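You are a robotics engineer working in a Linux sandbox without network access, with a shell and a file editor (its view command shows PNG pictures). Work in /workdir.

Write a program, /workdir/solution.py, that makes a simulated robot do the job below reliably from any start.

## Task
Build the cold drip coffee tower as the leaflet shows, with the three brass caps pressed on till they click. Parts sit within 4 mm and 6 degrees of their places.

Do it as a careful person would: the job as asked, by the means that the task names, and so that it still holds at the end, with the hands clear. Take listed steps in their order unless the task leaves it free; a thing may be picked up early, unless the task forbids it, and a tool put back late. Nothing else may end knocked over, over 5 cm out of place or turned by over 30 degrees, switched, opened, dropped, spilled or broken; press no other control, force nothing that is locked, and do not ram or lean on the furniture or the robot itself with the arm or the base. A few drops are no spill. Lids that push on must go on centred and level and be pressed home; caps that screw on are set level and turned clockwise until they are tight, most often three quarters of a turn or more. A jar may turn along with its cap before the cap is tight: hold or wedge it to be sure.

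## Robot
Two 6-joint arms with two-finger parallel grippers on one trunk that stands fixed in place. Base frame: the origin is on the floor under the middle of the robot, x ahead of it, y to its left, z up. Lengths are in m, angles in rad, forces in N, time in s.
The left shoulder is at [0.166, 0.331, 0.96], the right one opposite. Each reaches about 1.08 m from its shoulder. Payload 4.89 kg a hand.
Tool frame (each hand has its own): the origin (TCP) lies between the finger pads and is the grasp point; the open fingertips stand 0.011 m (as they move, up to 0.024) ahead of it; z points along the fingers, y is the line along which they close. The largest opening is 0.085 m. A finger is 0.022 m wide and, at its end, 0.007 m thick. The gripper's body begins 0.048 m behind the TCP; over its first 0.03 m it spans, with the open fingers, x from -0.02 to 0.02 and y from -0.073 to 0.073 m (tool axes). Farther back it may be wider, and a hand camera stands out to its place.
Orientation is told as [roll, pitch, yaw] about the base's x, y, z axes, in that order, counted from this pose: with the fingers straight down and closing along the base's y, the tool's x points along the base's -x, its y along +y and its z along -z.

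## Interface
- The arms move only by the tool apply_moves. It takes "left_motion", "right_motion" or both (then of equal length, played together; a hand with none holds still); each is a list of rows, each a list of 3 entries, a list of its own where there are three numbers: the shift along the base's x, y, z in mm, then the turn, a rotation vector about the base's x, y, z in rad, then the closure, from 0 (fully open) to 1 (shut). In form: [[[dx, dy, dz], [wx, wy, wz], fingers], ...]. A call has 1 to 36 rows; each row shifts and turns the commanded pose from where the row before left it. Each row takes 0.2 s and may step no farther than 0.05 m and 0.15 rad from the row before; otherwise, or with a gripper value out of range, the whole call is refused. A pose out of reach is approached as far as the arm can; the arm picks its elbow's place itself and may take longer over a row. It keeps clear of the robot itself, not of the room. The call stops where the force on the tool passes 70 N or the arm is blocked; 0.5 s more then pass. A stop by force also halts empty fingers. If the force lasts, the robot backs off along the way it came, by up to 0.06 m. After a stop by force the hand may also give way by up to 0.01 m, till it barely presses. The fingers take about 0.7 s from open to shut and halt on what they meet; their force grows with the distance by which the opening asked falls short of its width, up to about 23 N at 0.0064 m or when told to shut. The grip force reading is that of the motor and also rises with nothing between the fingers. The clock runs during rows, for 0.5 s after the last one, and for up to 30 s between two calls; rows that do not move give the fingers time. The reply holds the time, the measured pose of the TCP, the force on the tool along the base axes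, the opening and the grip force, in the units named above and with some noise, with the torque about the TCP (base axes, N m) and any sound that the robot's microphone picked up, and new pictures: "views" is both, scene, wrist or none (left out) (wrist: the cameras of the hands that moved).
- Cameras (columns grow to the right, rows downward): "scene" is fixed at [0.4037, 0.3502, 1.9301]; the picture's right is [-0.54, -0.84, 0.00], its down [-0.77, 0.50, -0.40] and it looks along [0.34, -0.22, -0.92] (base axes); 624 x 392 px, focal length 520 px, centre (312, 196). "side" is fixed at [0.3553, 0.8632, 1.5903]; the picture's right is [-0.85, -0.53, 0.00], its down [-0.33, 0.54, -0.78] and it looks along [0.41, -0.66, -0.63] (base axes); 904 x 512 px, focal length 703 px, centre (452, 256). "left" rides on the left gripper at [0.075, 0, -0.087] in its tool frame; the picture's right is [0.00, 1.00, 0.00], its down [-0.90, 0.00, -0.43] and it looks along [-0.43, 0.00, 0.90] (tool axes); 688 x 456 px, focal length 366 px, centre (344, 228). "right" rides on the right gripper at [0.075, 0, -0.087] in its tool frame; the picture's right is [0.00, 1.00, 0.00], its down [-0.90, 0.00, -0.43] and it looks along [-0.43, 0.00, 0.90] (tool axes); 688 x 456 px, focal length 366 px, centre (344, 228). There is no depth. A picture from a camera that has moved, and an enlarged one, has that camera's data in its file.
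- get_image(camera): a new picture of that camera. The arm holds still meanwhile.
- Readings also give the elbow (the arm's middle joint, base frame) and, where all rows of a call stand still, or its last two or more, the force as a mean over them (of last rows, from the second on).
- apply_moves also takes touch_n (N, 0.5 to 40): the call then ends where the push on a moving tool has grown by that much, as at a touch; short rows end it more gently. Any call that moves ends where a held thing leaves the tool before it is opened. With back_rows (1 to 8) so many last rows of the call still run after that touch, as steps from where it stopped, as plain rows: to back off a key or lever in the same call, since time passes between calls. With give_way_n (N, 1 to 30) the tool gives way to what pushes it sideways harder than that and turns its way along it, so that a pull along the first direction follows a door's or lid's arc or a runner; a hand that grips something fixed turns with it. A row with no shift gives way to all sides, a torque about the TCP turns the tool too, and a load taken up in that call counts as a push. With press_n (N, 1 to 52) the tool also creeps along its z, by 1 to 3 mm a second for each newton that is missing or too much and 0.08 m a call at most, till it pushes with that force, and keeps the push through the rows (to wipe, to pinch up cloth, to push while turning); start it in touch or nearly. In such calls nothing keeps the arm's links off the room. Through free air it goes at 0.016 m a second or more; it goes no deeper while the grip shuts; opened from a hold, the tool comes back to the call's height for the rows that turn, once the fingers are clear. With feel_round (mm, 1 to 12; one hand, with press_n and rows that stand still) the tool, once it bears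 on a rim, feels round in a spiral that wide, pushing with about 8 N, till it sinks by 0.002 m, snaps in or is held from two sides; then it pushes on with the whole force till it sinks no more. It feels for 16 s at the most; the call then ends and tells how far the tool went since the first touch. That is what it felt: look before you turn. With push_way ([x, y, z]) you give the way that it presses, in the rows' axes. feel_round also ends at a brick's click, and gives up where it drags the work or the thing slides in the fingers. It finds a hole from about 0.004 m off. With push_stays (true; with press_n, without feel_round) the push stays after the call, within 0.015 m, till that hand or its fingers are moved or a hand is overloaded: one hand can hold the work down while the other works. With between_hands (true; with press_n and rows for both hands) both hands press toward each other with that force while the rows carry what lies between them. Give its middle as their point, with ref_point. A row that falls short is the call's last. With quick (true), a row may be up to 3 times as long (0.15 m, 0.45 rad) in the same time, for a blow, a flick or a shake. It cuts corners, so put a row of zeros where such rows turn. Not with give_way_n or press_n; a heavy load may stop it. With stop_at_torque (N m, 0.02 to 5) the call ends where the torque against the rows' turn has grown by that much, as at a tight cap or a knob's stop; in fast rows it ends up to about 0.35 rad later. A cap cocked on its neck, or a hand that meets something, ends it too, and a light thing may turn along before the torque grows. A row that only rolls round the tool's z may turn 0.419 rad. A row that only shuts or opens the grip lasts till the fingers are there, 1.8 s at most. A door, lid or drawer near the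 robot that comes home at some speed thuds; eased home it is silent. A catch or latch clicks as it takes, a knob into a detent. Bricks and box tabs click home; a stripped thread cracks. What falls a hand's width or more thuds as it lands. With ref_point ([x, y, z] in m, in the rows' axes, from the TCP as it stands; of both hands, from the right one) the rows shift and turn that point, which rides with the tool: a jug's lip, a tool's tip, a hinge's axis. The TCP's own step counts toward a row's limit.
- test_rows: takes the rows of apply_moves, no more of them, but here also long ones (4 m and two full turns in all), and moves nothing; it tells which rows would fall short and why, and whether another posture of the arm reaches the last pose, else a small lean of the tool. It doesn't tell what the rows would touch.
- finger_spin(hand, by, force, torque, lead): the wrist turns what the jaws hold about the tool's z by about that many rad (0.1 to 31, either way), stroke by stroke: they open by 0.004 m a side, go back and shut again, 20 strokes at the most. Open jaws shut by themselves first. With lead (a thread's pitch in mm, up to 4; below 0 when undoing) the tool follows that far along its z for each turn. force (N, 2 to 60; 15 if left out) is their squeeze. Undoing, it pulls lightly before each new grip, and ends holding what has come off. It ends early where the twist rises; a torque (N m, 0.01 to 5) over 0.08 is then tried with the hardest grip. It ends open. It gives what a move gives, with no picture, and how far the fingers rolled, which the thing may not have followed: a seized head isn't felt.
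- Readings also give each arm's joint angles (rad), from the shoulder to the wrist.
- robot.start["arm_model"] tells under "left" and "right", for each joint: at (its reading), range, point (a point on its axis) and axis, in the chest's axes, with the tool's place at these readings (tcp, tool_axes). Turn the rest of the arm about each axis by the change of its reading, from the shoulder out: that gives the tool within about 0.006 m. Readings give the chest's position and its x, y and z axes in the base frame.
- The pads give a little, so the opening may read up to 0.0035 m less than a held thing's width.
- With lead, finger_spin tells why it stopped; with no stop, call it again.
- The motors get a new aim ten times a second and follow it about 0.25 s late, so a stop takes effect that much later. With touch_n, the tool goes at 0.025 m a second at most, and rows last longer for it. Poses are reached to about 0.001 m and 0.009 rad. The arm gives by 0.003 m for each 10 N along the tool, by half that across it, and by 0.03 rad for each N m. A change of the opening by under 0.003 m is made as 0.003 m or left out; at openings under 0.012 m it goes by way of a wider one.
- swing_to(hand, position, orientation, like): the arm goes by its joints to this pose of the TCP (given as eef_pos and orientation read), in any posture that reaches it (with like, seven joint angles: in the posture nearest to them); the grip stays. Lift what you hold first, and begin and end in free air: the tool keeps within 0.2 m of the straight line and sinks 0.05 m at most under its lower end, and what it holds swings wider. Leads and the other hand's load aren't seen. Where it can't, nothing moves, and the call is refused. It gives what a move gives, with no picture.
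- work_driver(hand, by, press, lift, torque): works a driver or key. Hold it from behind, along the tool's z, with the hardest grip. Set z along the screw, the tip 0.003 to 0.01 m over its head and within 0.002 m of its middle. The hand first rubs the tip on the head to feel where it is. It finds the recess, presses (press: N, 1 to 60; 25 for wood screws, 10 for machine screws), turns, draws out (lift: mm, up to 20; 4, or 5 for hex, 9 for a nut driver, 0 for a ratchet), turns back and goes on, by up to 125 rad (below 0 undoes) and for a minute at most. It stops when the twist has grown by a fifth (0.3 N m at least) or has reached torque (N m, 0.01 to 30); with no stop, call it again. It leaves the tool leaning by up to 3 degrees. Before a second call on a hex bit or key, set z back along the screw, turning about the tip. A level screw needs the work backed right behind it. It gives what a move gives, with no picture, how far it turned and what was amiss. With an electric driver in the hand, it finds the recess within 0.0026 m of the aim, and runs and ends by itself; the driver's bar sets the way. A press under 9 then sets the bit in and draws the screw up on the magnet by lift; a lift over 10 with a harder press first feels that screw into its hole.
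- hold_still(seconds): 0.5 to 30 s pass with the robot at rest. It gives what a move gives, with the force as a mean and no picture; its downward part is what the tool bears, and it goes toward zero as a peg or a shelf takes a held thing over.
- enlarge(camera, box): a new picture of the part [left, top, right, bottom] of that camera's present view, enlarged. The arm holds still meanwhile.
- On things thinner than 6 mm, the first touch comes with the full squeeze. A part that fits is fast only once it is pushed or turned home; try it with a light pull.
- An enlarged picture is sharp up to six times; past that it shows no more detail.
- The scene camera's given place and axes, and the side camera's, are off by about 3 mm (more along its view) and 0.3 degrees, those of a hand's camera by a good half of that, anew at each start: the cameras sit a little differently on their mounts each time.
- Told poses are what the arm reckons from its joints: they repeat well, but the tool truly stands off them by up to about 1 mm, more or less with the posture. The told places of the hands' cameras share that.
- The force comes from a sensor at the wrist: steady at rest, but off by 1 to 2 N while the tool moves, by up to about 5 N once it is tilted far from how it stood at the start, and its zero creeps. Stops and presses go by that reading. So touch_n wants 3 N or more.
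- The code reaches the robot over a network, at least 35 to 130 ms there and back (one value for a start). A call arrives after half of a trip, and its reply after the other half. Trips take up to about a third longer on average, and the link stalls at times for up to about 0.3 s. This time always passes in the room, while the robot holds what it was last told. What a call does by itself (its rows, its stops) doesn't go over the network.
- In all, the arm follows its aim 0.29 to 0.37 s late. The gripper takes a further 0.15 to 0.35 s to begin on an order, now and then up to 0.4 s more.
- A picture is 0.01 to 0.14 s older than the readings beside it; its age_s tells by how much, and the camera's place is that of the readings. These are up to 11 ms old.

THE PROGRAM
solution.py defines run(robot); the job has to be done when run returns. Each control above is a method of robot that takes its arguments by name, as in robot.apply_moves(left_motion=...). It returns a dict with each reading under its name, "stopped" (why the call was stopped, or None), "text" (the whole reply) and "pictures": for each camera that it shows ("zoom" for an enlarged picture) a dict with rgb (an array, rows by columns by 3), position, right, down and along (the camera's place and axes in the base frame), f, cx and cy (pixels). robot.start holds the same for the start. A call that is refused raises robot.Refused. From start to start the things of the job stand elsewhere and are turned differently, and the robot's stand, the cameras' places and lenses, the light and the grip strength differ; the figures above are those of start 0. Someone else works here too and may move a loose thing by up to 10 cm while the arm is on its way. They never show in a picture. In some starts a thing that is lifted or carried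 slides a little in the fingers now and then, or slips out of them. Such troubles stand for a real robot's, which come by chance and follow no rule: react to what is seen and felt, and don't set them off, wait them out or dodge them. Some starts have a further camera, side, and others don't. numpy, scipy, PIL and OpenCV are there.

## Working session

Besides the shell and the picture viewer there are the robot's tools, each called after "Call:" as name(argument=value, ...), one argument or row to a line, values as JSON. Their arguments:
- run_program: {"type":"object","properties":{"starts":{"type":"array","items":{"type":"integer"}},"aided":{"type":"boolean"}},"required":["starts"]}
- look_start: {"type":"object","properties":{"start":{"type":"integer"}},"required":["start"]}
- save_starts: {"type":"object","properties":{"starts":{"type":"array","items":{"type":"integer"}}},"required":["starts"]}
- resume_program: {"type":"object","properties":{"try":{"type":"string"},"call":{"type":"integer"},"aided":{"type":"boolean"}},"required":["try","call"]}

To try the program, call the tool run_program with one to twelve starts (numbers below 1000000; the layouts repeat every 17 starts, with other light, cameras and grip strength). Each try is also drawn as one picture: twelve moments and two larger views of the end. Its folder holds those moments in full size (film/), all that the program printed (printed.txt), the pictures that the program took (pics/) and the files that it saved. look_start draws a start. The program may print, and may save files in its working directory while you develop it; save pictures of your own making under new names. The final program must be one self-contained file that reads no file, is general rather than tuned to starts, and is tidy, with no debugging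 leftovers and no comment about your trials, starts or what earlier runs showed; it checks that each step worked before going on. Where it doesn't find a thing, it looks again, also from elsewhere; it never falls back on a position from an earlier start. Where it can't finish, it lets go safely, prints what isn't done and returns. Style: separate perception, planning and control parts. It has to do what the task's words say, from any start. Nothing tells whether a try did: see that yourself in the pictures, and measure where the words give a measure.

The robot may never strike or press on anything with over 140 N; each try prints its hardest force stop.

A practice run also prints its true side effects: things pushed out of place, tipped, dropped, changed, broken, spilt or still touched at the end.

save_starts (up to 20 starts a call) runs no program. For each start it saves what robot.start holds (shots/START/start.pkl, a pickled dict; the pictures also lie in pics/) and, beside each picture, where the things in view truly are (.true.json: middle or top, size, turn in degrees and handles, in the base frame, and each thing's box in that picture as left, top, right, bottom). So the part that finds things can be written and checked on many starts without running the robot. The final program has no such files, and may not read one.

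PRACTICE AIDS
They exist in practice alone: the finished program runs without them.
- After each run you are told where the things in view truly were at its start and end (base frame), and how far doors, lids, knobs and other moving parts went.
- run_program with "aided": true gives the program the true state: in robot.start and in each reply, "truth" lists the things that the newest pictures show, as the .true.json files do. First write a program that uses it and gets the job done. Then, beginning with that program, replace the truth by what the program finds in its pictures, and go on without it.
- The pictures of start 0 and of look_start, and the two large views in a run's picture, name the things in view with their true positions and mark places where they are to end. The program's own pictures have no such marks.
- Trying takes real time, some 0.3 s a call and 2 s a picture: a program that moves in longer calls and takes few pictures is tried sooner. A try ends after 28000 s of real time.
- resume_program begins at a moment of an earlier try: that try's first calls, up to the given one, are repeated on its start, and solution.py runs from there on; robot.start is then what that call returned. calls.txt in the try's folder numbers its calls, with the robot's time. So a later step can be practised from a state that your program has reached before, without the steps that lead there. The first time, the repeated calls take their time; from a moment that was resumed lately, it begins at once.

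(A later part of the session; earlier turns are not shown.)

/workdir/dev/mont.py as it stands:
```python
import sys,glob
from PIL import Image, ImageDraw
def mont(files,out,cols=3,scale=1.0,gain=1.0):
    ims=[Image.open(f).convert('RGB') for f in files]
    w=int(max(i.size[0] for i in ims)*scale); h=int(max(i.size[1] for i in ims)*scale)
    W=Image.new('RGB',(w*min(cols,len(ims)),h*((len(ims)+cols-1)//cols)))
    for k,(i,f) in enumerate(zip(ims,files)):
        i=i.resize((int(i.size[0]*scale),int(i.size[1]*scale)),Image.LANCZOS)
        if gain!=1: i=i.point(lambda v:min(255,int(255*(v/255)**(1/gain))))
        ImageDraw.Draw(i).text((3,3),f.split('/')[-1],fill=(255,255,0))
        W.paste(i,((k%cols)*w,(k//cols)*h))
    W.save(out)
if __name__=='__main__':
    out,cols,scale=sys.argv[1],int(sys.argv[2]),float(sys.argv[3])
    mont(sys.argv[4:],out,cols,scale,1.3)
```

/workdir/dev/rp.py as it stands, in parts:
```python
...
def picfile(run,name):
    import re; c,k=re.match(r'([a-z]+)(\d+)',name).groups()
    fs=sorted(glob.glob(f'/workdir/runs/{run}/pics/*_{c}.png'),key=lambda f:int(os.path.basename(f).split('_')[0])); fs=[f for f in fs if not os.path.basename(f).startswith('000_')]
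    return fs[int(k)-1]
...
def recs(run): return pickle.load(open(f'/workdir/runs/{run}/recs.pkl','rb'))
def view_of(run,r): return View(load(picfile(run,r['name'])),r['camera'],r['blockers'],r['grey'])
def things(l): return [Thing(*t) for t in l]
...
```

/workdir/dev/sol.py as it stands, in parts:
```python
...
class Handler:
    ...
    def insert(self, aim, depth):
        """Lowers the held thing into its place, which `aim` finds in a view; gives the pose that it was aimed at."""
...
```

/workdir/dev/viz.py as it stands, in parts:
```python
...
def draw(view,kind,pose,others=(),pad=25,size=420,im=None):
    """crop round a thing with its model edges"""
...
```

```bash
cd /workdir; head -60 runs/021_start3/log.txt | cut -c1-220; grep -n "" runs/021_start3/calls.txt | sed -n 60,80p | cut -c1-250
```

```text
STEP carafe #16 t=23 real=66 cpu=16
  plan carafe [676.6  90.5 781. ] l22/h86/1.7
      pre c0.71 left6 carafe 1 d [-0.6 -0.6  0. ] w0.0 sup 0.73 n 0 lean 0.0 err [1.  0.8 0. ] tilt 0
      grasp left7 carafe 1 d [-0.4 -0.1  0. ] w0.0 sup 0.56 n 285 lean 0.0 err [0.6 0.7 0. ] tilt 0
    shut #24 53.199999999999996 24.6
      fit_illusion left7 carafe 1 d [ 0.6 -0.2 -0.5] w0.0 sup 0.56 n 285 lean 0.0 err [ 1.1  0.6 -0.5] tilt 0
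      hand left8 carafe 1 d [ 0.1  0.2 -0.1] w0.1 sup 0.56 n 258 lean 0.3 err [ 0.7  0.6 -0.3] tilt 1
      SLID left9 carafe 1 d [ 0.7  0.1 -4. ] w0.9 sup 0.58 n 267 lean 1.0 err [ 1.1  0.9 -1.3] tilt 1
      fit_bearers left9 base 1 d [-0.3 -0.3  0. ] w0.0 sup 0.59 n 245 lean 0.0 err [0.8 1.1 0.5] tilt 0
      fit_bearers left9 base 1 d [-0. -0.  0.] w0.0 sup 0.59 n 245 lean 0.0 err [0.8 1.1 0.5] tilt 0
    #30 t=66 {'touch_n': 5} | stopped in row 13 (left hand): touch {} F [0.7, 1.0, 0.3] z 849.7
    lowered to -0.6 lateral [ 0.6 -0.3]
      verify left10 carafe 1 d [0.1 0.4 0. ] w0.0 sup 0.66 n 276 lean 0.0 err [0.9 0.4 0. ] tilt 0
STEP funnel #33 t=71 real=133 cpu=17
  plan funnel [ 950.1 -300.6  808. ] r22/h49/3.0
      pre c0.95 right6 funnel 1 d [ 0.4 -0.1  0. ] w0.0 sup 0.68 n 0 lean 0.0 err [ 0.5 -0.7 -0. ] tilt 0
      grasp right7 funnel 1 d [-0.8  0.1  0. ] w0.0 sup 0.45 n 203 lean 0.0 err [-0.3 -0.6 -0. ] tilt 0
    shut #41 55.9 24.7
      fit_illusion right7 funnel 1 d [ 0.1 -0.1 -0.1] w0.0 sup 0.46 n 203 lean 0.0 err [-0.2 -0.6 -0.1] tilt 0
      hand right8 funnel 1 d [-0.1 -0.   0. ] w0.1 sup 0.47 n 196 lean 0.2 err [-0.5 -0.5  0.5] tilt 1
      hand right9 funnel 1 d [ 0.2 -0.1 -0.2] w0.3 sup 0.56 n 196 lean 0.8 err [ 0.4 -0.6  0.6] tilt 1
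      fit_bearers right9 carafe 1 d [-0.6 -1.3  0. ] w0.0 sup 0.66 n 260 lean 0.0 err [ 0.3 -0.9  0. ] tilt 0
      fit_bearers right9 carafe 1 d [-0. -0.  0.] w0.0 sup 0.68 n 260 lean 0.0 err [ 0.2 -0.9  0. ] tilt 0
    #47 t=107 {'touch_n': 5} | stopped in row 21 (right hand): touch {} F [-0.6, -0.8, 1.3] z 866.5
    lowered to 0.5 lateral [0.5 0.5]
      verify right10 funnel 1 d [1.1 0.2 0. ] w0.0 sup 0.70 n 208 lean 0.0 err [ 0.3 -0.7  0. ] tilt 0
STEP long post 2 #50 t=112 real=192 cpu=18
  plan long post [777.3 541.  831. ] l22/h133/1.9
      pre c0.70 left11 long post 1 d [-0.7 -0.3  0. ] w0.0 sup 0.84 n 0 lean 0.0 err [1.6 0.7 0. ] tilt 0
      grasp left12 long post 1 d [-0.4  0.1  0. ] w0.0 sup 0.74 n 202 lean 0.0 err [1.3 0.8 0. ] tilt 0
    shut #58 22.8 25.1
      fit_illusion left12 long post 1 d [ 0.8  0.2 -0.8] w0.0 sup 0.79 n 202 lean 0.0 err [ 2.   1.  -0.8] tilt 0
      hand left13 long post 1 d [-0.2  0.6 -0.2] w0.3 sup 0.82 n 168 lean 0.1 err [ 1.7  1.6 -0.6] tilt 0
      hand left14 long post 1 d [-1.2  0.5 -0.5] w0.5 sup 0.73 n 165 lean 0.5 err [ 1.8 -0.1  1.6] tilt 0
      fit_bearers left14 funnel 3 d [0.6 0.5 0. ] w0.1 sup 0.42 n 169 lean 0.0 err [ 1.  -0.1  0. ] tilt 0
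      fit_bearers left14 base 1 d [-0.2 -0.6  0. ] w0.0 sup 0.30 n 56 lean 0.0 err [1.6 1.4 0.5] tilt 0
    #64 t=146 {'touch_n': 5} | stopped in row 18 (left hand): touch {} F [0.3, -0.4, 0.7] z 896.6
    lowered to 2.8 lateral [-0.4 -0.4]
    #65 t=148 {'touch_n': 10} | stopped in row 8 (left hand): touch {} F [0.0, -0.4, 0.9] z 896.7
    lowered to 2.9 lateral [ 0.1 -0.2]
      verify left15 long post 1 d [-0.9 -0.5  0. ] w0.0 sup 0.81 n 192 lean 0.0 err [0.8 0.9 0. ] tilt 0
STEP long post 0 #68 t=153 real=251 cpu=19
  plan long post [837.6 540.9 831. ] l38/h101/1.9
      pre c0.85 left16 long post 1 d [-1.4 -0.1  0. ] w0.0 sup 0.84 n 0 lean 0.0 err [1.2 0.7 0. ] tilt 0
      grasp left17 long post 1 d [-0.2 -0.4  0. ] w0.0 sup 0.76 n 138 lean 0.0 err [1.  0.4 0. ] tilt 0
    shut #74 22.8 24.7
      fit_illusion left17 long post 1 d [ 1.1 -0.6 -0.5] w0.0 sup 0.80 n 139 lean 0.0 err [ 2.1 -0.3 -0.5] tilt 0
      hand left18 long post 1 d [-0.7  0.1 -0.1] w0.4 sup 0.78 n 108 lean 0.4 err [ 2.  -0.3 -0.8] tilt 0
    #77 t=171 {} | stopped in row 7 (left hand): the held thing left the tool {'heard': 'thud'} F [1.1, 1.2, -0.4] z 1057.4
  !! #77 the left hand didn't arrive (stopped in row 7 (left hand): the held thing left the tool; the commanded pose is now the measured one)
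    #78 t=172 {} |  {'heard': 'thud, thud'} F [1.2, 0.7, -0.6] z 1057.4
  look [818. 558. 752.] 30 ('left19', array([773.2, 636.3, 997.7])) {'long post': 1}
  look [974. 483. 752.] 20 ('left20', array([884.7, 482.9, 997.7])) {'long post': 1}
  look [669.3 496.  752. ] 30 ('left21', array([669.6, 405.6, 997.4])) {'long post': 1}
  look [680. 140. 752.] 37 ('left22', array([635.4,  63.4, 998.4])) {'long post': 1}
  look [ 860. -160.  752.] 37 ('right11', array([ 770.7, -160.4,  993.9])) {'long post': 1}
  look [ 680. -220.  752.] 37 ('right12', array([ 603.4, -176.3,  995. ])) {'long post': 1}
  look [1020. -540.  752.] 37 ('right13', array([ 930.5, -540.5,  995.1])) {'long post': 1}
  look [ 680. -560.  752.] 31 ('right14', array([ 634.7, -483.6,  994.6])) {'long post': 1}
  look [1041.3 -342.6  752. ] 31 ('right15', array([ 996.5, -417.6,  995. ])) {'long post': 1}
60:60 133.5 s apply_moves
61:61 139.3 s apply_moves
62:62 140.2 s apply_moves
63:63 141.8 s apply_moves
64:64 145.9 s apply_moves
65:65 148.1 s apply_moves
66:66 149.3 s apply_moves
67:67 151.8 s apply_moves
68:68 152.7 s apply_moves
69:69 157.3 s apply_moves
70:70 158.1 s apply_moves
71:71 159.5 s apply_moves
72:72 163.8 s apply_moves
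73:73 164.7 s apply_moves
74:74 166.2 s apply_moves
75:75 167.9 s apply_moves
76:76 168.8 s apply_moves
77:77 170.9 s apply_moves
78:78 172.4 s apply_moves
79:79 173.6 s apply_moves
80:80 175.7 s apply_moves
```

```bash
cd /workdir; awk '/STEP upper plate/{c=1} c' runs/021_start5/log.txt | grep -v fit_bearers | head -150 | cut -c1-200
```

```text
STEP upper plate #227 t=498 real=819 cpu=31
  plan plate [961.4 269.6 771. ] l0/h12/2.2+l24/h11/4.1
      pre c0.97 left52 plate 1 d [-0.6 -0.1  0. ] w0.0 sup 0.96 n 0 lean 0.0 err [ 0.9 -0.5  0. ] tilt 0
      grasp left53 plate 1 d [-0.4  0.   0. ] w0.0 sup 0.93 n 68 lean 0.0 err [ 0.5 -0.5  0. ] tilt 0
    shut #234 61.1 23.8
      fit_illusion left53 plate 1 d [-0.   0.   0.1] w0.0 sup 0.93 n 68 lean 0.0 err [ 0.4 -0.5  0.1] tilt 0
      hand left54 plate 1 d [-0.1 -0.8  0.4] w0.2 sup 0.96 n 53 lean 0.3 err [ 0.4 -0.5  0.1] tilt 0
      hand left55 plate 1 d [1.  0.1 0.2] w0.1 sup 0.92 n 53 lean 0.3 err [ 0.5 -0.1  0.5] tilt 0
    #240 t=526 {'touch_n': 5} | stopped in row 9 (left hand): touch {} F [-0.3, -0.2, 0.7] z 776.5
    lowered to 0.2 lateral [ 0.1 -0.3]
      verify left56 plate 1 d [ 0.3 -0.3  0. ] w0.1 sup 0.96 n 171 lean 0.0 err [0.7 0.4 0. ] tilt 0
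STEP upper plate #243 t=530 real=870 cpu=31
  plan plate [961.7 269.4 771. ] l24/h11/4.1
  look [871.1  48.9 997.5] 24 ('left57', array([ 801.3,   90.8, 1221.2])) {}
      verify left57 short post 1 d [-0.7  0.5  0. ] w0.0 sup 0.88 n 186 lean 0.0 err [ 0.4 -0.6  0. ] tilt 0
      verify left57 short post 1 d [-1.3  0.6  0. ] w0.0 sup 0.90 n 164 lean 0.0 err [ 0.8 -0.1  0. ] tilt 0
      verify left57 short post 1 d [-1.6  0.5  0. ] w0.0 sup 0.88 n 203 lean 0.0 err [ 0.2 -0.5  0. ] tilt 0
      verify left57 spreader 1 d [-0.8  0.4  0. ] w0.0 sup 0.74 n 126 lean 0.0 err [ 0.2  0.2 -0.5] tilt 0
      verify left57 sieve 1 d [ 1.  -1.2  0. ] w0.0 sup 0.87 n 99 lean 0.0 err [ 1.3 -1.1  0. ] tilt 0
      verify left57 chamber 1 d [ 1.  -0.6  0. ] w0.0 sup 0.86 n 103 lean 0.0 err [ 0.5 -0.1  0. ] tilt 0
      pre c0.93 left58 plate 1 d [ 0.1 -0.7  0. ] w0.0 sup 0.87 n 0 lean 0.0 err [ 0.8 -0.3  0. ] tilt 0
      grasp left59 plate 1 d [-0.2 -0.6  0. ] w0.1 sup 0.63 n 100 lean 0.0 err [ 0.6 -0.9  0. ] tilt 0
    shut #251 63.7 23.7
      fit_illusion left59 plate 1 d [-0.2  0.6  0.3] w0.0 sup 0.75 n 100 lean 0.0 err [ 0.4 -0.3  0.3] tilt 0
      SLID left60 plate 1 d [ 0.3 -1.1 -1. ] w14.9 sup 0.49 n 60 lean 15.3 err [-1.5  1.3  1.7] tilt 14
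  !! #253 the plate can't be put there as it is held
      hand left61 plate 1 d [ 0.5 -0.4 -0.3] w0.3 sup 0.52 n 60 lean 0.2 err [-1.2  0.4  2. ] tilt 2
    #258 t=559 {'touch_n': 5} | stopped in row 6 (left hand): touch {} F [0.4, 0.0, -1.1] z 780.8
    lowered to 3.9 lateral [-0.7  0. ]
      verify left62 plate 1 d [ 1.6 -0.6  0. ] w0.7 sup 0.83 n 194 lean 0.0 err [ 0. -1.  0.] tilt 0
STEP upper plate #261 t=564 real=927 cpu=32
  plan plate [963. 269. 771.] l24/h11/4.1
  look [870.7  49.  997.5] 24 ('left63', array([ 799.8,   91.2, 1221.2])) {}
      verify left63 short post 1 d [-0.1  0.2  0. ] w0.0 sup 0.83 n 186 lean 0.0 err [ 0.2 -0.4  0. ] tilt 0
      verify left63 short post 1 d [-0.1  0.2  0. ] w0.0 sup 0.92 n 174 lean 0.0 err [0.7 0.1 0. ] tilt 0
      verify left63 short post 1 d [-0.2  0.1  0. ] w0.0 sup 0.85 n 203 lean 0.0 err [ 0.1 -0.4  0. ] tilt 0
      verify left63 spreader 1 d [-0.1  0.2  0. ] w0.0 sup 0.75 n 126 lean 0.0 err [ 0.1  0.4 -0.5] tilt 0
      verify left63 sieve 1 d [0.1 0.2 0. ] w0.0 sup 0.81 n 100 lean 0.0 err [ 1.4 -0.9  0. ] tilt 0
      verify left63 chamber 1 d [0.1 0.1 0. ] w0.0 sup 0.89 n 102 lean 0.0 err [ 0.6 -0.   0. ] tilt 0
      pre c0.94 left64 plate 1 d [ 0.1 -0.3 -0. ] w0.1 sup 0.87 n 0 lean 0.0 err [ 0.1 -1.3 -0. ] tilt 0
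      grasp left65 plate 1 d [-0.3 -0.1  0. ] w0.1 sup 0.76 n 100 lean 0.0 err [-0.3 -1.4 -0. ] tilt 0
    shut #269 63.7 23.0
      fit_illusion left65 plate 1 d [-0.1  0.4  0.2] w0.0 sup 0.82 n 100 lean 0.0 err [-0.4 -1.   0.2] tilt 0
      SLID left66 plate 1 d [ 0.4 -0.7 -3.7] w15.1 sup 0.37 n 62 lean 15.3 err [-0.9  2.1  0.8] tilt 17
  !! #272 the plate can't be put there as it is held
      hand left67 plate 1 d [ 0.4 -0.4 -0.4] w0.3 sup 0.49 n 61 lean 0.1 err [-1.7  0.6  2. ] tilt 1
    #277 t=597 {'touch_n': 5} | stopped in row 8 (left hand): touch {} F [0.5, 0.6, -1.6] z 780.8
    lowered to 1.8 lateral [-0.6 -0.1]
      verify left68 plate 1 d [ 0.7 -1.2  0. ] w0.6 sup 0.84 n 195 lean 0.0 err [ 0.1 -0.6  0. ] tilt 0
STEP upper plate #280 t=601 real=981 cpu=33
  plan plate [962.1 268.4 771. ] l24/h11/4.1
  look [870.7  49.1 997.5] 24 ('left69', array([ 799.9,   90.4, 1220.8])) {}
      verify left69 short post 1 d [0.1 0.2 0. ] w0.0 sup 0.86 n 186 lean 0.0 err [ 0.3 -0.3  0. ] tilt 0
      verify left69 short post 1 d [0.1 0.1 0. ] w0.0 sup 0.93 n 170 lean 0.0 err [0.9 0.2 0. ] tilt 0
      verify left69 short post 1 d [0.2 0.1 0. ] w0.0 sup 0.85 n 203 lean 0.0 err [ 0.3 -0.3  0. ] tilt 0
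      verify left69 spreader 1 d [0.2 0.2 0. ] w0.0 sup 0.80 n 126 lean 0.0 err [ 0.3  0.5 -0.5] tilt 0
      verify left69 sieve 1 d [0.1 0.  0. ] w0.0 sup 0.85 n 99 lean 0.0 err [ 1.5 -0.9  0. ] tilt 0
      verify left69 chamber 1 d [0.1 0.2 0. ] w0.0 sup 0.88 n 103 lean 0.0 err [0.7 0.2 0. ] tilt 0
      pre c0.93 left70 plate 1 d [-0.1 -0.3 -0. ] w0.1 sup 0.89 n 0 lean 0.0 err [ 0.  -0.9 -0. ] tilt 0
      grasp left71 plate 1 d [ 0.1 -0.2  0. ] w0.1 sup 0.74 n 100 lean 0.0 err [ 0.1 -1.1  0. ] tilt 0
    shut #288 63.7 23.5
      fit_illusion left71 plate 1 d [-0.1  0.4  0.2] w0.0 sup 0.83 n 100 lean 0.0 err [ 0.  -0.7  0.2] tilt 0
      SLID left72 plate 1 d [ 0.2 -1.2 -2.8] w15.1 sup 0.42 n 62 lean 15.6 err [-1.4  2.2  1.8] tilt 17
  !! #291 the plate can't be put there as it is held
      hand left73 plate 1 d [ 0.3 -0.4 -0.3] w0.3 sup 0.47 n 61 lean 0.6 err [-2.   1.5  1.8] tilt 2
    #296 t=634 {'touch_n': 5} | stopped in row 7 (left hand): touch {} F [0.4, 0.2, -1.1] z 781.4
    lowered to 1.8 lateral [0.1 0.1]
      verify left74 plate 1 d [ 1.9 -1.9  0. ] w0.9 sup 0.86 n 195 lean 0.0 err [ 0.3 -0.3  0. ] tilt 0
STEP upper plate #299 t=639 real=1036 cpu=34
  plan plate [963.3 267.7 771. ] l24/h11/4.1
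  look [870.8  49.2 997.5] 24 ('left75', array([ 801.3,   91.6, 1221.5])) {}
      verify left75 short post 1 d [ 0.1 -0.2  0. ] w0.0 sup 0.89 n 186 lean 0.0 err [ 0.5 -0.5  0. ] tilt 0
      verify left75 short post 1 d [ 0.1 -0.1  0. ] w0.0 sup 0.91 n 164 lean 0.0 err [1.  0.1 0. ] tilt 0
      verify left75 short post 1 d [ 0.1 -0.1  0. ] w0.0 sup 0.86 n 203 lean 0.0 err [ 0.4 -0.4  0. ] tilt 0
      verify left75 spreader 1 d [ 0.1 -0.2  0. ] w0.0 sup 0.75 n 126 lean 0.0 err [ 0.4  0.4 -0.5] tilt 0
      verify left75 sieve 1 d [ 0.1 -0.2  0. ] w0.0 sup 0.86 n 100 lean 0.0 err [ 1.6 -1.1  0. ] tilt 0
      verify left75 chamber 1 d [ 0.1 -0.2  0. ] w0.0 sup 0.85 n 102 lean 0.0 err [ 0.8 -0.   0. ] tilt 0
      pre c0.91 left76 plate 1 d [-0.1 -0.2 -0. ] w0.1 sup 0.88 n 0 lean 0.0 err [ 0.2 -0.5 -0. ] tilt 0
      grasp left77 plate 1 d [ 0.  -0.3  0. ] w0.1 sup 0.71 n 100 lean 0.0 err [ 0.2 -0.8  0. ] tilt 0
    shut #307 63.7 23.2
      fit_illusion left77 plate 1 d [-0.1  0.5  0.2] w0.0 sup 0.76 n 100 lean 0.0 err [ 0.1 -0.3  0.2] tilt 0
      hand left78 plate 1 d [ 1.   0.3 -0.2] w0.3 sup 0.76 n 82 lean 0.6 err [ 0.1 -1.4 -0.7] tilt 1
      hand left79 plate 1 d [-0.9  0.6 -0. ] w0.5 sup 0.73 n 82 lean 1.1 err [-0.4 -1.3  0.3] tilt 1
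    #314 t=679 {'touch_n': 5} | stopped in row 22 (left hand): touch {} F [-0.7, -0.4, -1.1] z 1023.1
    lowered to 0.3 lateral [-0.2 -0.3]
      verify left80 plate 1 d [-0.2  0.   0. ] w0.4 sup 0.93 n 178 lean 0.0 err [ 0.5 -0.1  0. ] tilt 0
STEP cap 2 #317 t=684 real=1114 cpu=35
  plan cap [653.5 146.2 751. ] l68/h22/5.1
      pre c0.97 left81 cap 1 d [-0.2  0.1  0. ] w2.0 sup 0.58 n 0 lean 90.0 
      grasp left82 cap 1 d [0.2 0.  0. ] w0.6 sup 0.79 n 90 lean 90.0 
    shut #324 22.1 23.8
      fit_illusion left82 cap 1 d [ 0.2  0.2 -1.4] w0.0 sup 0.76 n 90 lean 90.0 
      hand left83 cap 1 d [-0.1 -0.1 -0.4] w0.1 sup 0.69 n 68 lean 89.9 
    #327 t=703 {} | stopped in row 4 (left hand): the held thing left the tool {} F [1.9, 0.3, -0.4] z 871.8
  !! #327 the left hand didn't arrive (stopped in row 4 (left hand): the held thing left the tool; the commanded pose is now the measured one)
  look [680. 140. 752.] 37 ('left84', array([637.8,  63.2, 995.2])) {'cap': 1}
      sight cap [719.1 180.7 751. ] lean 90 yaw -179 sup 0.53 col 0.97 ov 0.88 
      sight cap [719.9 180.2 751.7] lean 112 yaw 177 sup 0.49 col 0.85 ov 0.90 
      sight cap [717.8 179.6 752.9] lean 143 yaw 132 sup 0.48 col 0.90 ov 0.87 
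      sight cap [719.1 182.7 754. ] lean 0 yaw 0 sup 0.45 col 0.70 ov 0.69 
      sight cap [713.1 174.9 753.9] lean 172 yaw 87 sup 0.42 col 0.83 ov 0.61 
STEP cap 2 #334 t=714 real=1156 cpu=38
  plan cap [719.1 180.7 751. ] l-68/h22/5.6
      pre c0.97 left85 cap 1 d [0.3 0.  0. ] w4.1 sup 0.77 n 0 lean 90.0 
      grasp left86 cap 1 d [ 0.3 -0.1  0. ] w0.7 sup 0.83 n 66 lean 90.0 
    shut #341 21.499999999999996 24.1
      fit_illusion left86 cap 1 d [ 1.1  0.1 -0.7] w0.0 sup 0.85 n 66 lean 90.0 
      hand left87 cap 1 d [-0.1  0.  -0.2] w0.1 sup 0.72 n 36 lean 89.8 
      SLID left88 cap 1 d [ 0.2 -0.1  0.3] w1.5 sup 0.73 n 38 lean 1.2 
    #348 t=748 {'touch_n': 5} | stopped in row 18 (left hand): touch {} F [1.7, -0.4, 2.0] z 1047.5
    lowered to 1.3 lateral [ 0.1 -0.1]
    #349 t=753 {'touch_n': 18} | stopped in row 19 (left hand): touch {'heard': 'snap'} F [2.5, -0.3, 2.6] z 1046.0
      verify left89 cap 1 d [-0.2 -0.1  0. ] w0.0 sup 0.73 n 65 lean 0.0 
STEP cap 1 #352 t=757 real=1247 cpu=39
  plan cap [ 771.3 -366.5  751. ] r90/h15/4.4
      pre c0.97 right26 cap 1 d [ 1.1 -1.2 -0. ] w0.0 sup 0.74 n 0 lean 90.0 
      grasp right27 cap 1 d [-0.2 -0.2  0. ] w0.6 sup 0.79 n 87 lean 90.0 
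    shut #360 22.1 24.0
      fit_illusion right27 cap 1 d [ 0.1 -0.7 -1.2] w0.0 sup 0.83 n 87 lean 90.0 
      hand right28 cap 1 d [-0.1 -0.  -0.1] w0.1 sup 0.84 n 71 lean 90.1 
      hand right29 cap 1 d [ 0.1 -0.1 -0. ] w0.1 sup 0.85 n 71 lean 0.2 
    #366 t=792 {'touch_n': 5} | stopped in row 18 (right hand): touch {} F [1.6, 4.2, 0.5] z 1039.6
    lowered to 1.1 lateral [-0.6 -0.6]
    #367 t=797 {'touch_n': 18} | stopped in row 20 (right hand): touch {'heard': 'snap'} F [1.9, 3.6, 0.9] z 1036.7
      verify right30 cap 1 d [1.  0.3 0. ] w0.0 sup 0.86 n 28 lean 0.0 
STEP cap 0 #370 t=802 real=1330 cpu=40
  plan cap [ 804.1 -410.1  751. ] r76/h20/5.3
      pre c0.97 right31 cap 1 d [ 0.4 -1.3  0. ] w0.8 sup 0.68 n 0 lean 90.0 
      grasp right32 cap 1 d [-0.2 -0.2  0. ] w0.5 sup 0.77 n 90 lean 90.0 
    shut #376 22.1 23.9
      fit_illusion right32 cap 1 d [-0.5 -0.1 -1.6] w0.0 sup 0.81 n 90 lean 90.0 
      hand right33 cap 1 d [ 0.1  0.  -0.2] w0.2 sup 0.79 n 71 lean 90.1 
      hand right34 cap 1 d [ 0.3  0.1 -0.8] w0.6 sup 0.75 n 72 lean 0.9 
    #384 t=837 {'touch_n': 5} | stopped in row 19 (right hand): touch {} F [1.8, 3.8, 2.2] z 1045.2
    lowered to 1.5 lateral [-0.5 -0.2]
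    #385 t=842 {'touch_n': 18} | stopped in row 20 (right hand): touch {'heard': 'snap'} F [1.0, 3.2, 2.8] z 1042.7
      verify right35 cap 1 d [-0.1 -0.   0. ] w0.0 sup 0.70 n 54 lean 0.0 
STEP globe #388 t=846 real=1427 cpu=41
  plan globe [ 949.  -164.8  833. ] r30/h131/2.4
      pre c0.09 right36 globe 1 d [ 0.4 -0.2  0. ] w0.0 sup 0.63 n 0 lean 0.0 err [-0.6  0.   0. ] tilt 0
      grasp right37 globe 1 d [ 0.1 -0.2  0. ] w0.0 sup 0.55 n 320 lean 0.0 err [-0.5 -0.2  0. ] tilt 0
    shut #395 52.1 24.0
      fit_illusion right37 globe 1 d [ 0.4  0.1 -0.5] w0.0 sup 0.57 n 320 lean 0.0 err [-0.  -0.1 -0.5] tilt 0
      hand right38 globe 1 d [-0.3  0.5 -0. ] w0.2 sup 0.58 n 314 lean 0.1 err [-0.3  0.1 -0.3] tilt 0
      hand right39 globe 1 d [-0.5  0.4 -0.1] w0.2 sup 0.62 n 314 lean 0.8 err [ 0.3  0.3 -0.4] tilt 1
    #401 t=876 {'touch_n': 5} | stopped in row 23 (right hand): touch {} F [1.6, 1.8, 2.0] z 1122.4
    lowered to 0.0 lateral [-0.7 -0.1]
      verify right40 globe 1 d [-0.8  0.1  0. ] w0.0 sup 0.63 n 326 lean 0.0 err [-0.5  0.5  0. ] tilt 0
STEP stopper #404 t=881 real=1494 cpu=42
  plan stopper [ 683.3 -247.3  749.5] l30/h28/3.3
```

```bash
cd /workdir; awk '/STEP needle/{c++} c>=1&&c<=2' runs/021_start5/log.txt | cut -c1-200; echo; grep -B8 -A12 '!!' runs/021_start10/log.txt | grep -v fit_ | cut -c1-200; echo;  grep -B3 -A6 '!!' runs/021_start1/log.txt | grep -v fit_ | cut -c1-200; for s in 3 5 10 1 9 4 12 11; do echo $s $(grep -c SLID runs/021_start$s/log.txt); done
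```

```text
STEP needle #421 t=923 real=1564 cpu=42
  plan needle [ 948.3 -414.4  804. ] r45/h128/4.2
  look [ 948.  -413.4  804. ] 20 ('right41', array([ 946.6, -137.1,  997.2])) {}
      pre c0.56 right41 needle 1 d [2.4 0.9 0. ] w0.0 sup 0.79 n 0 lean 0.0 
      grasp right42 needle 1 d [-2.1 -1.4  0. ] w0.0 sup 0.32 n 61 lean 0.0 
  !! #430 the needle isn't between the fingers
  look [ 960. -360.  752.] 37 ('right43', array([ 717.8, -361.7,  842.1])) {'needle': 1}
      sight needle [ 950. -415.  804.] lean 0 yaw 0 sup 0.43 col 0.88 ov 0.90 
      sight needle [ 948.6 -414.7  804. ] lean 0 yaw 0 sup 0.44 col 0.88 ov 0.89 
  look [ 948.3 -413.8  804. ] 20 ('right44', array([ 946.7, -413.5, 1010.1])) {'needle': 1}
      sight needle [ 950.  -415.5  804. ] lean 0 yaw 0 sup 0.92 col 0.92 ov 1.00 
      sight needle [ 950.  -415.5  804. ] lean 0 yaw 0 sup 0.97 col 0.92 ov 1.00 
STEP needle #437 t=962 real=1613 cpu=46
  plan needle [ 950.  -415.5  804. ] r45/h128/4.3
  look [ 949.6 -414.5  804. ] 20 ('right45', array([ 948.5, -138.3,  997.9])) {}
      pre c0.64 right45 needle 1 d [0.9 1.9 0. ] w0.0 sup 0.78 n 0 lean 0.0 
      grasp right46 needle 1 d [-0.4 -1.8  0. ] w0.0 sup 0.28 n 61 lean 0.0 
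  !! #444 the needle isn't between the fingers
  look [ 960. -360.  752.] 37 ('right47', array([ 718.1, -360.8,  840.7])) {'needle': 1}
      sight needle [ 950.  -414.9  804. ] lean 0 yaw 0 sup 0.45 col 0.88 ov 0.91 
      sight needle [ 948.6 -414.6  804. ] lean 0 yaw 0 sup 0.47 col 0.88 ov 0.89 
      sight needle [ 961.9 -452.   746.9] lean 86 yaw 165 sup 0.40 col 0.50 ov 1.00 
      sight needle [ 942.  -413.1  798. ] lean 0 yaw 0 sup 0.43 col 0.88 ov 0.78 

      verify right30 cap 1 d [0.3 1.  0. ] w0.0 sup 0.45 n 68 lean 0.0 
STEP cap 1 #265 t=580 real=986 cpu=30
  plan cap [700.1  99.7 751. ] l-68/h22/5.5
      pre c0.97 left59 cap 1 d [ 0.  -0.9  0. ] w1.4 sup 0.80 n 0 lean 90.0 
      grasp left60 cap 1 d [-0.4  0.2  0. ] w0.4 sup 0.74 n 67 lean 90.0 
    shut #273 21.9 23.7
    #274 t=601 {} | stopped in row 5 (left hand): the held thing left the tool {} F [-0.1, 0.9, -1.3] z 805.4
  !! #274 the left hand didn't arrive (stopped in row 5 (left hand): the held thing left the tool; the commanded pose is now the measured one)
  look [676.6 120.6 752. ] 35 ('right31', array([599.4,  76.5, 995.7])) {'cap': 1}
      sight cap [692.  110.6 751. ] lean 90 yaw 147 sup 0.63 col 0.97 ov 0.97 
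      sight cap [692.1 110.2 751.7] lean 112 yaw 143 sup 0.55 col 0.97 ov 0.97 
      sight cap [690.3 110.8 752.9] lean 143 yaw 117 sup 0.50 col 0.97 ov 0.96 
      sight cap [691.6 112.6 754. ] lean 0 yaw 0 sup 0.54 col 0.90 ov 0.73 
      sight cap [685.9 110.4 753.9] lean 172 yaw 55 sup 0.50 col 0.83 ov 0.72 
STEP cap 1 #282 t=620 real=1033 cpu=32
  plan cap [692.  110.6 751. ] r68/h22/5.5
      pre c0.97 right32 cap 1 d [-1.2  0.1 -0. ] w1.0 sup 0.70 n 0 lean 90.0 
      grasp right33 cap 1 d [-0.2 -0.2  0. ] w0.5 sup 0.75 n 90 lean 90.0 
    shut #289 21.6 24.0
--
      verify right46 globe 1 d [0.6 0.2 0. ] w0.0 sup 0.73 n 329 lean 0.0 err [0.4 0.6 0. ] tilt 0
STEP stopper #332 t=744 real=1281 cpu=35
  plan stopper [674.7 -46.5 749.5] l22/h29/3.1
      pre c0.97 left61 stopper 1 d [-0.4 -0.7  0. ] w0.0 sup 0.78 n 0 lean 0.0 err [0.4 0.8 0.5] tilt 0
      grasp left62 stopper 1 d [ 0.  -0.3  0. ] w0.0 sup 0.79 n 154 lean 0.0 err [0.4 0.6 0.5] tilt 0
    shut #340 56.4 23.5
    #341 t=766 {} | stopped in row 5 (left hand): the held thing left the tool {} F [0.1, 0.9, -0.4] z 805.0
  !! #341 the left hand didn't arrive (stopped in row 5 (left hand): the held thing left the tool; the commanded pose is now the measured one)
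  look [674.7 -40.  752. ] 34 ('left63', array([597.5,   4.2, 994.3])) {'stopper': 1}
      sight stopper [672.2 -47.  749.5] lean 0 yaw 0 sup 0.70 col 0.95 ov 0.93 err [0.2 0.  0.5] tilt 0
      sight stopper [674.1 -48.2 749.5] lean 180 yaw 0 sup 0.38 col 0.93 ov 0.93 err [ 2.1 -1.2  0.5] tilt 0
STEP stopper #348 t=776 real=1325 cpu=37
  plan stopper [672.2 -47.  749.5] l22/h29/3.1
      pre c0.97 left64 stopper 1 d [-0.3 -0.   0. ] w0.0 sup 0.78 n 0 lean 0.0 err [-0.  -0.   0.5] tilt 0
      grasp left65 stopper 1 d [-0.2 -0.2  0. ] w0.0 sup 0.79 n 154 lean 0.0 err [-0.2 -0.2  0.5] tilt 0
    shut #355 56.099999999999994 23.6
      hand left66 stopper 1 d [0.1 0.  0. ] w0.2 sup 0.81 n 128 lean 0.2 err [-0.2  0.4  0. ] tilt 0
      hand left67 stopper 1 d [0.1 0.  0. ] w0.1 sup 0.76 n 130 lean 0.2 err [ 0.1  0.5 -0.7] tilt 0

  plan carafe [676.5 117.  781. ] r22/h86/1.7
      pre c0.66 right7 carafe 1 d [-0.4 -0.8  0. ] w0.0 sup 0.69 n 0 lean 0.0 err [ 0.1 -0.8  0. ] tilt 0
      grasp right8 carafe 1 d [-0.1  0.   0. ] w0.0 sup 0.10 n 286 lean 0.0 err [28.  58.2  0. ] tilt 0
  !! #25 the carafe isn't between the fingers
  look [674.7 120.  752. ] 34 ('right9', array([596.7,  75.1, 996.1])) {'carafe': 1}
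      sight carafe [648.9  57.2 781. ] lean 0 yaw 0 sup 0.69 col 0.47 ov 0.43 err [ 0.9 -0.8  0. ] tilt 0
STEP carafe #30 t=66 real=119 cpu=21
  plan carafe [648.9  57.2 781. ] r22/h86/1.7
      pre c0.65 right10 carafe 1 d [-0.4 -0.1  0. ] w0.0 sup 0.67 n 0 lean 0.0 err [ 0.6 -0.8  0. ] tilt 0
      grasp right11 carafe 1 d [-0.  -0.3  0. ] w0.0 sup 0.55 n 284 lean 0.0 err [ 0.5 -1.2  0. ] tilt 0
--
  plan needle [ 949.8 -316.3  804. ] r45/h128/4.2
  look [ 949.5 -315.4  804. ] 20 ('right55', array([ 949.9, -117.7,  876. ])) {}
      pre c0.59 right55 needle 1 d [0.4 0.  0. ] w0.0 sup 0.27 n 0 lean 0.0 
  !! #353 the needle isn't where it was
  look [ 940. -260.  752.] 37 ('left58', array([ 729.9, -137.6,  841.1])) {'needle': 1}
      sight needle [ 951.7 -315.2  804. ] lean 0 yaw 0 sup 0.45 col 0.88 ov 0.87 
      sight needle [ 952.2 -315.6  804. ] lean 0 yaw 0 sup 0.43 col 0.88 ov 0.87 
      sight needle [1007.3 -356.8  747.1] lean 86 yaw -36 sup 0.76 col 0.90 ov 0.90 
STEP needle #358 t=847 real=1353 cpu=42
  plan needle [ 951.7 -315.2  804. ] r45/h128/4.3
3 1
5 4
10 1
1 0
9 0
4 1
12 0
11 0
```

View /workdir/runs/021_start3/film.png

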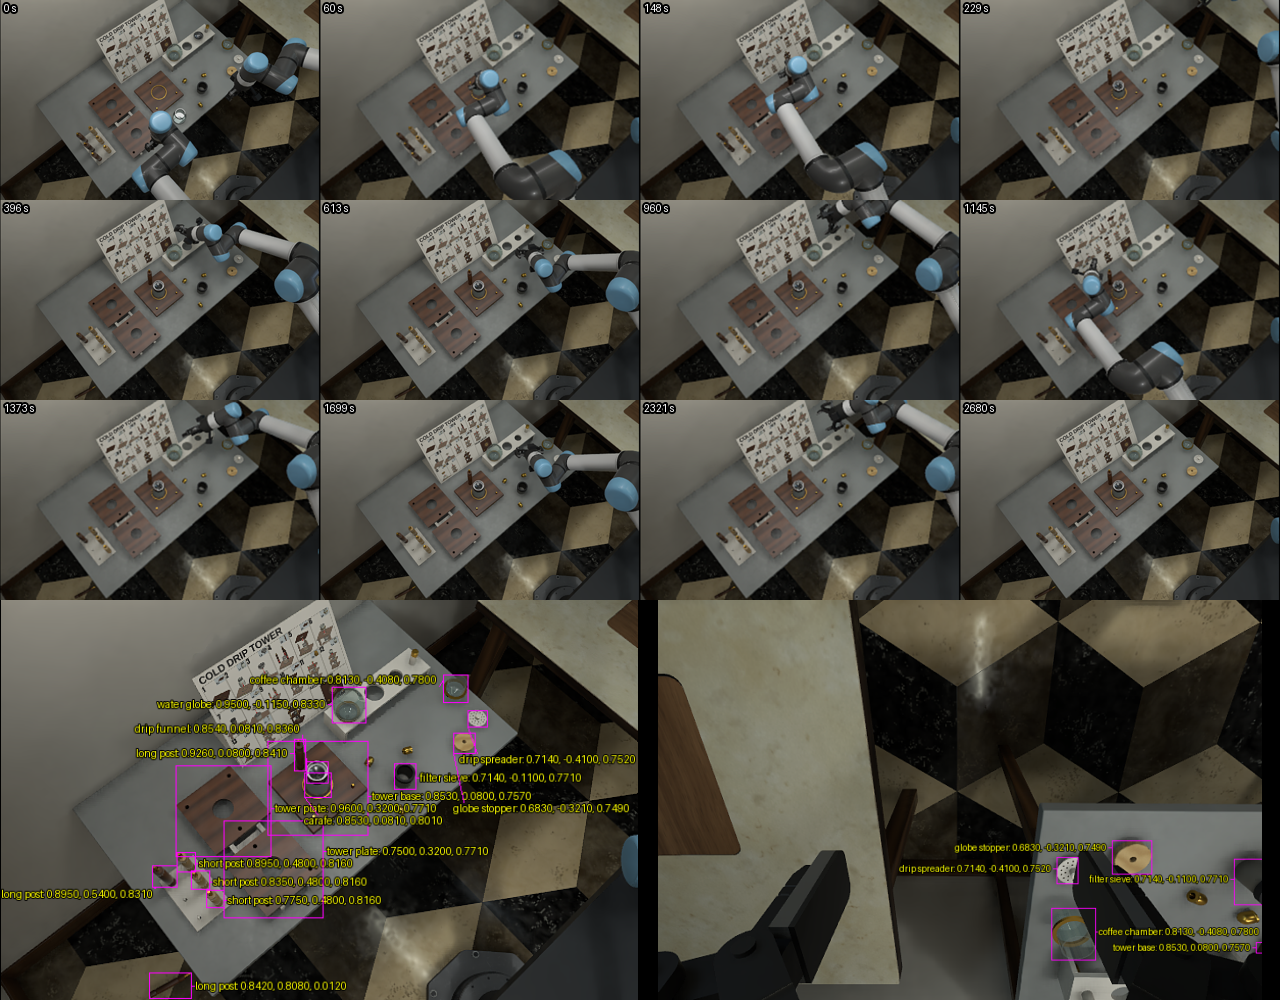

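```bash
cd /workdir; for f in runs/*/log.txt; do awk -v f=$f '/^STEP/{s=$2" "$3} /left the tool/ && !/!!/{print f, s, $0}' $f; done | cut -c1-220; echo; for f in runs/0{19,20,21}*/log.txt; do awk -v f=$f '/SLID/{print f, $0}' $f; done | cut -c1-200
```

```text
runs/014_start3/log.txt chamber #125     #136 t=285 {} | stopped in row 6 (right hand): the held thing left the tool; the commanded pose is now the measured one {} F [-0.1, 0.3, 0.0] z 903.6
runs/015_start3/log.txt sieve #132     #141 t=316 {} | stopped in row 5 (left hand): the held thing left the tool {} F [0.9, 0.3, -0.8] z 850.3
runs/015_start3/log.txt sieve #148     #160 t=355 {} | stopped in row 5 (right hand): the held thing left the tool {'heard': 'thud'} F [0.9, -0.7, 0.8] z 931.7
runs/021_start10/log.txt cap 1     #274 t=601 {} | stopped in row 5 (left hand): the held thing left the tool {} F [-0.1, 0.9, -1.3] z 805.4
runs/021_start10/log.txt stopper #332     #341 t=766 {} | stopped in row 5 (left hand): the held thing left the tool {} F [0.1, 0.9, -0.4] z 805.0
runs/021_start3/log.txt long post     #77 t=171 {} | stopped in row 7 (left hand): the held thing left the tool {'heard': 'thud'} F [1.1, 1.2, -0.4] z 1057.4
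runs/021_start5/log.txt cap 2     #327 t=703 {} | stopped in row 4 (left hand): the held thing left the tool {} F [1.9, 0.3, -0.4] z 871.8

runs/019_start2/log.txt       SLID left51 cap 1 d [-0.1  0.6 -3.4] w0.1 sup 0.66 n 70 lean 90.0 
runs/019_start6/log.txt       SLID right48 cap 1 d [-0.2  0.  -0.6] w1.9 sup 0.68 n 68 lean 91.2 
runs/019_start6/log.txt       SLID right52 cap 1 d [-0.8  0.8 -2.8] w1.0 sup 0.70 n 68 lean 90.7 
runs/021_start10/log.txt       SLID left56 plate 1 d [ 0.4  0.2 -7. ] w0.9 sup 0.93 n 59 lean 1.0 err [-0.3  0.1 -1.2] tilt 1
runs/021_start3/log.txt       SLID left9 carafe 1 d [ 0.7  0.1 -4. ] w0.9 sup 0.58 n 267 lean 1.0 err [ 1.1  0.9 -1.3] tilt 1
runs/021_start4/log.txt       SLID left14 long post 1 d [ 0.  -0.1 -8.8] w0.1 sup 0.75 n 139 lean 0.1 err [ 0.7  0.4 -0.6] tilt 0
runs/021_start5/log.txt       SLID left60 plate 1 d [ 0.3 -1.1 -1. ] w14.9 sup 0.49 n 60 lean 15.3 err [-1.5  1.3  1.7] tilt 14
runs/021_start5/log.txt       SLID left66 plate 1 d [ 0.4 -0.7 -3.7] w15.1 sup 0.37 n 62 lean 15.3 err [-0.9  2.1  0.8] tilt 17
runs/021_start5/log.txt       SLID left72 plate 1 d [ 0.2 -1.2 -2.8] w15.1 sup 0.42 n 62 lean 15.6 err [-1.4  2.2  1.8] tilt 17
runs/021_start5/log.txt       SLID left88 cap 1 d [ 0.2 -0.1  0.3] w1.5 sup 0.73 n 38 lean 1.2 
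```

```bash
cd /workdir; python - <<'E'
import sys; sys.path.insert(0,'dev')
from rp import *
from mont import mont
mont([picfile('021_start5',n) for n in ['right41','right42','left59','left60']]+[picfile('021_start1',n) for n in ['right55','left58']],'/tmp/o.png',3,0.75,1.3)
E
```

```text
(no output)
```

View /tmp/o.png

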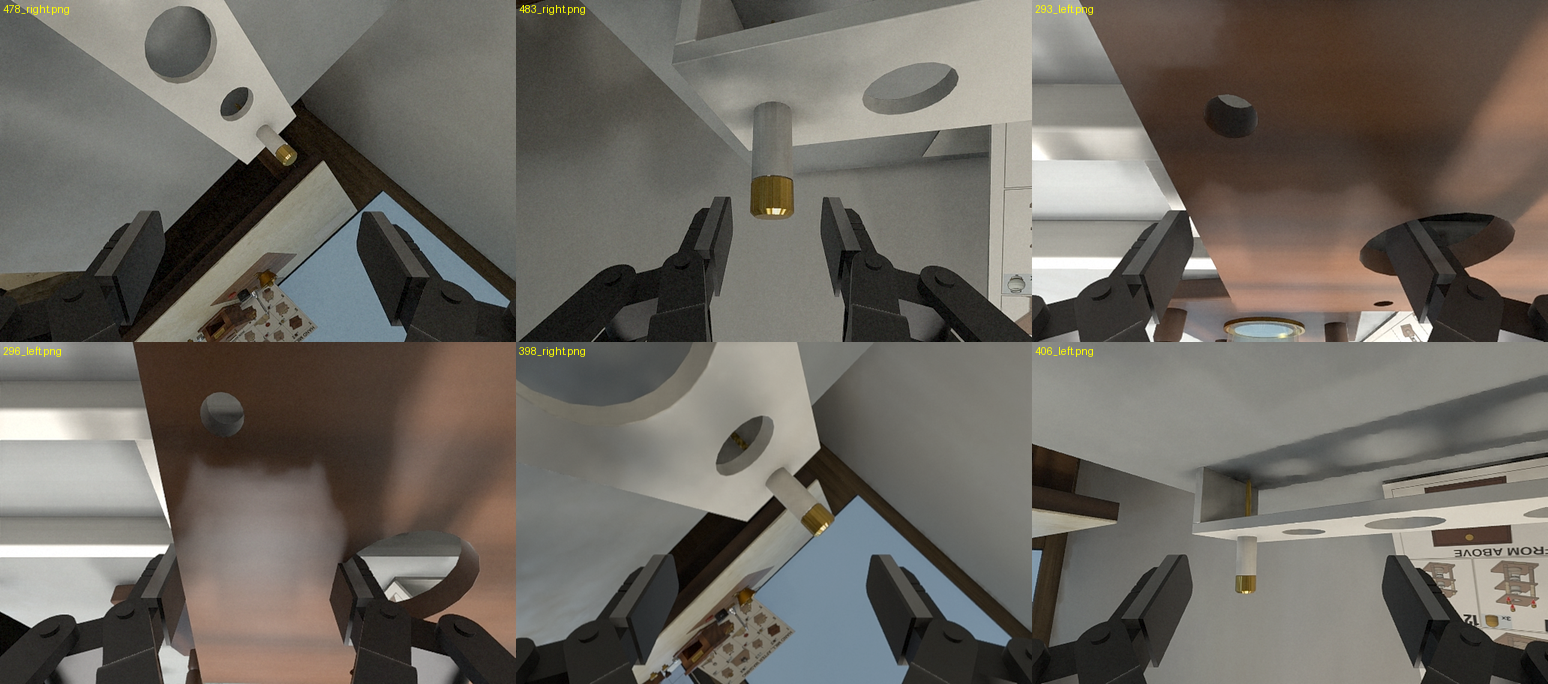

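```bash
cd /workdir; grep -h -E "(pre|grasp|hand|verify).* needle" runs/02[01]_start{0,13,8,11,1,4,9,10,12}/log.txt | cut -c1-110; python - <<'E'
import sys; sys.path.insert(0,'dev')
from rp import *
ims=[]
for run,names in (('021_start5',['right42','right46']),('021_start1',['right55'])):
    for r in recs(run):
        if r['name'] in names:
            v=view_of(run,r); k,p=r['parts'][0]; ims.append(draw(v,k,r['motion']@p,things(r['others']),size=500))
cv2.imwrite('/tmp/o.png',np.hstack(ims)[...,::-1])
E
```

```text
      pre c0.90 right36 needle 1 d [-1.1  0.6  0. ] w0.0 sup 0.90 n 0 lean 0.0 
      grasp right37 needle 1 d [-1.3  0.4  0. ] w0.0 sup 0.82 n 54 lean 0.0 
      hand right38 needle 1 d [ 1.8 -0.3  0.1] w0.7 sup 0.93 n 96 lean 0.8 
      hand right39 needle 1 d [1.3 0.8 0.2] w0.6 sup 0.86 n 96 lean 0.3 
      verify right40 needle 1 d [2.  0.4 0. ] w0.0 sup 0.87 n 100 lean 0.0 
      verify left78 needle 1 d [-0.3 -0.9  0. ] w0.0 sup 0.93 n 63 lean 0.0 
      pre c0.90 right47 needle 1 d [-0.6  0.3  0. ] w0.0 sup 0.83 n 0 lean 0.0 
      grasp right48 needle 1 d [-1.   0.5  0. ] w0.0 sup 0.89 n 57 lean 0.0 
      hand right49 needle 1 d [ 0.5 -1.5 -0.1] w0.6 sup 0.80 n 92 lean 0.5 
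      hand right50 needle 1 d [ 2.4 -0.6 -0.2] w1.1 sup 0.90 n 92 lean 0.9 
      verify right51 needle 1 d [1.3 0.8 0. ] w0.0 sup 0.86 n 89 lean 0.0 
      verify right52 needle 1 d [0.1 0.3 0. ] w0.0 sup 0.97 n 59 lean 0.0 
      pre c0.90 right54 needle 1 d [-0.3 -0.1  0. ] w0.0 sup 0.87 n 0 lean 0.0 
      grasp right55 needle 1 d [0.2 0.2 0. ] w0.0 sup 0.72 n 54 lean 0.0 
      hand right56 needle 1 d [ 0.2 -0.2 -0. ] w0.1 sup 0.91 n 94 lean 0.1 
      hand right57 needle 1 d [ 0.4  0.1 -0. ] w0.2 sup 0.90 n 93 lean 0.4 
      verify right58 needle 1 d [2.2 0.1 0. ] w0.0 sup 0.91 n 98 lean 0.0 
      verify left58 needle 1 d [-2.5 -0.7  0. ] w0.0 sup 0.81 n 68 lean 0.0 
      pre c0.64 right53 needle 1 d [0.8 0.8 0. ] w0.0 sup 0.69 n 0 lean 0.0 
      grasp right54 needle 1 d [-3.2  0.7  0. ] w0.0 sup 0.82 n 55 lean 0.0 
      hand right55 needle 1 d [ 1.9 -0.9  0. ] w0.8 sup 0.90 n 91 lean 0.8 
      hand right56 needle 1 d [1.5 0.3 0.1] w0.7 sup 0.76 n 91 lean 1.3 
      verify right57 needle 1 d [2.5 0.3 0. ] w0.0 sup 0.91 n 97 lean 0.0 
      verify left65 needle 1 d [-0.   0.2  0. ] w0.0 sup 0.93 n 60 lean 0.0 
      pre c0.59 right55 needle 1 d [0.4 0.  0. ] w0.0 sup 0.27 n 0 lean 0.0 
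      pre c0.64 right56 needle 1 d [-1.1  0.9  0. ] w0.0 sup 0.77 n 0 lean 0.0 
      grasp right57 needle 1 d [-0.5 -2.3  0. ] w0.0 sup 0.36 n 66 lean 0.0 
      hand right58 needle 1 d [ 0.2 -2.1 -0. ] w0.9 sup 0.71 n 94 lean 0.7 
      hand right59 needle 1 d [ 2.3 -1.  -0. ] w1.1 sup 0.76 n 92 lean 1.6 
      verify right60 needle 1 d [ 0.3 -0.1  0. ] w0.0 sup 0.86 n 97 lean 0.0 
      verify left59 needle 1 d [-0.8  1.1  0. ] w0.0 sup 0.82 n 62 lean 0.0 
      pre c0.58 right51 needle 1 d [0.2 1.  0. ] w0.0 sup 0.79 n 0 lean 0.0 
      grasp right52 needle 1 d [-2.1 -0.4  0. ] w0.0 sup 0.53 n 66 lean 0.0 
      hand right53 needle 1 d [ 1.4 -0.9  0. ] w0.6 sup 0.92 n 92 lean 0.6 
      hand right54 needle 1 d [ 1.3 -0.9 -0.3] w0.7 sup 0.94 n 93 lean 0.8 
      verify right55 needle 1 d [1.6 1.1 0. ] w0.0 sup 0.88 n 97 lean 0.0 
      verify left53 needle 1 d [ 0.1 -0.7  0. ] w0.0 sup 0.93 n 59 lean 0.0 
      pre c0.64 right39 needle 1 d [1.8 1.5 0. ] w0.0 sup 0.79 n 0 lean 0.0 
      grasp right40 needle 1 d [-3.9 -0.6  0. ] w0.0 sup 0.70 n 55 lean 0.0 
      hand right41 needle 1 d [-0.8 -1.2 -0. ] w0.7 sup 0.75 n 95 lean 0.9 
      hand right42 needle 1 d [ 2.4 -0.6 -0. ] w1.1 sup 0.89 n 95 lean 1.3 
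      verify right43 needle 1 d [1.7 0.5 0. ] w0.0 sup 0.82 n 98 lean 0.0 
      verify left73 needle 1 d [ 0.7 -0.   0. ] w0.0 sup 0.81 n 59 lean 0.0 
      pre c0.79 right47 needle 1 d [-0.5  0.3  0. ] w0.0 sup 0.81 n 0 lean 0.0 
      grasp right48 needle 1 d [-1.7 -0.5  0. ] w0.0 sup 0.85 n 55 lean 0.0 
      hand right49 needle 1 d [ 1.3 -0.6  0. ] w0.6 sup 0.93 n 94 lean 0.6 
      hand right50 needle 1 d [1.4 0.3 0. ] w0.6 sup 0.89 n 94 lean 0.8 
      verify right51 needle 1 d [2.1 1.6 0. ] w0.0 sup 0.91 n 95 lean 0.0 
      verify left69 needle 1 d [-0.3 -1.6  0. ] w0.0 sup 0.97 n 59 lean 0.0 
      pre c0.64 right53 needle 1 d [1.2 2.9 0. ] w0.0 sup 0.72 n 0 lean 0.0 
      grasp right54 needle 1 d [-3.3 -1.3  0. ] w0.0 sup 0.79 n 55 lean 0.0 
      hand right55 needle 1 d [ 1.6 -0.5  0.1] w0.6 sup 0.87 n 96 lean 0.6 
      hand right56 needle 1 d [1.6 0.5 0.1] w0.7 sup 0.89 n 96 lean 1.0 
      verify right57 needle 1 d [1.8 0.6 0. ] w0.0 sup 0.90 n 99 lean 0.0 
      verify left69 needle 1 d [-0.4  0.6  0. ] w0.0 sup 0.81 n 59 lean 0.0 
```

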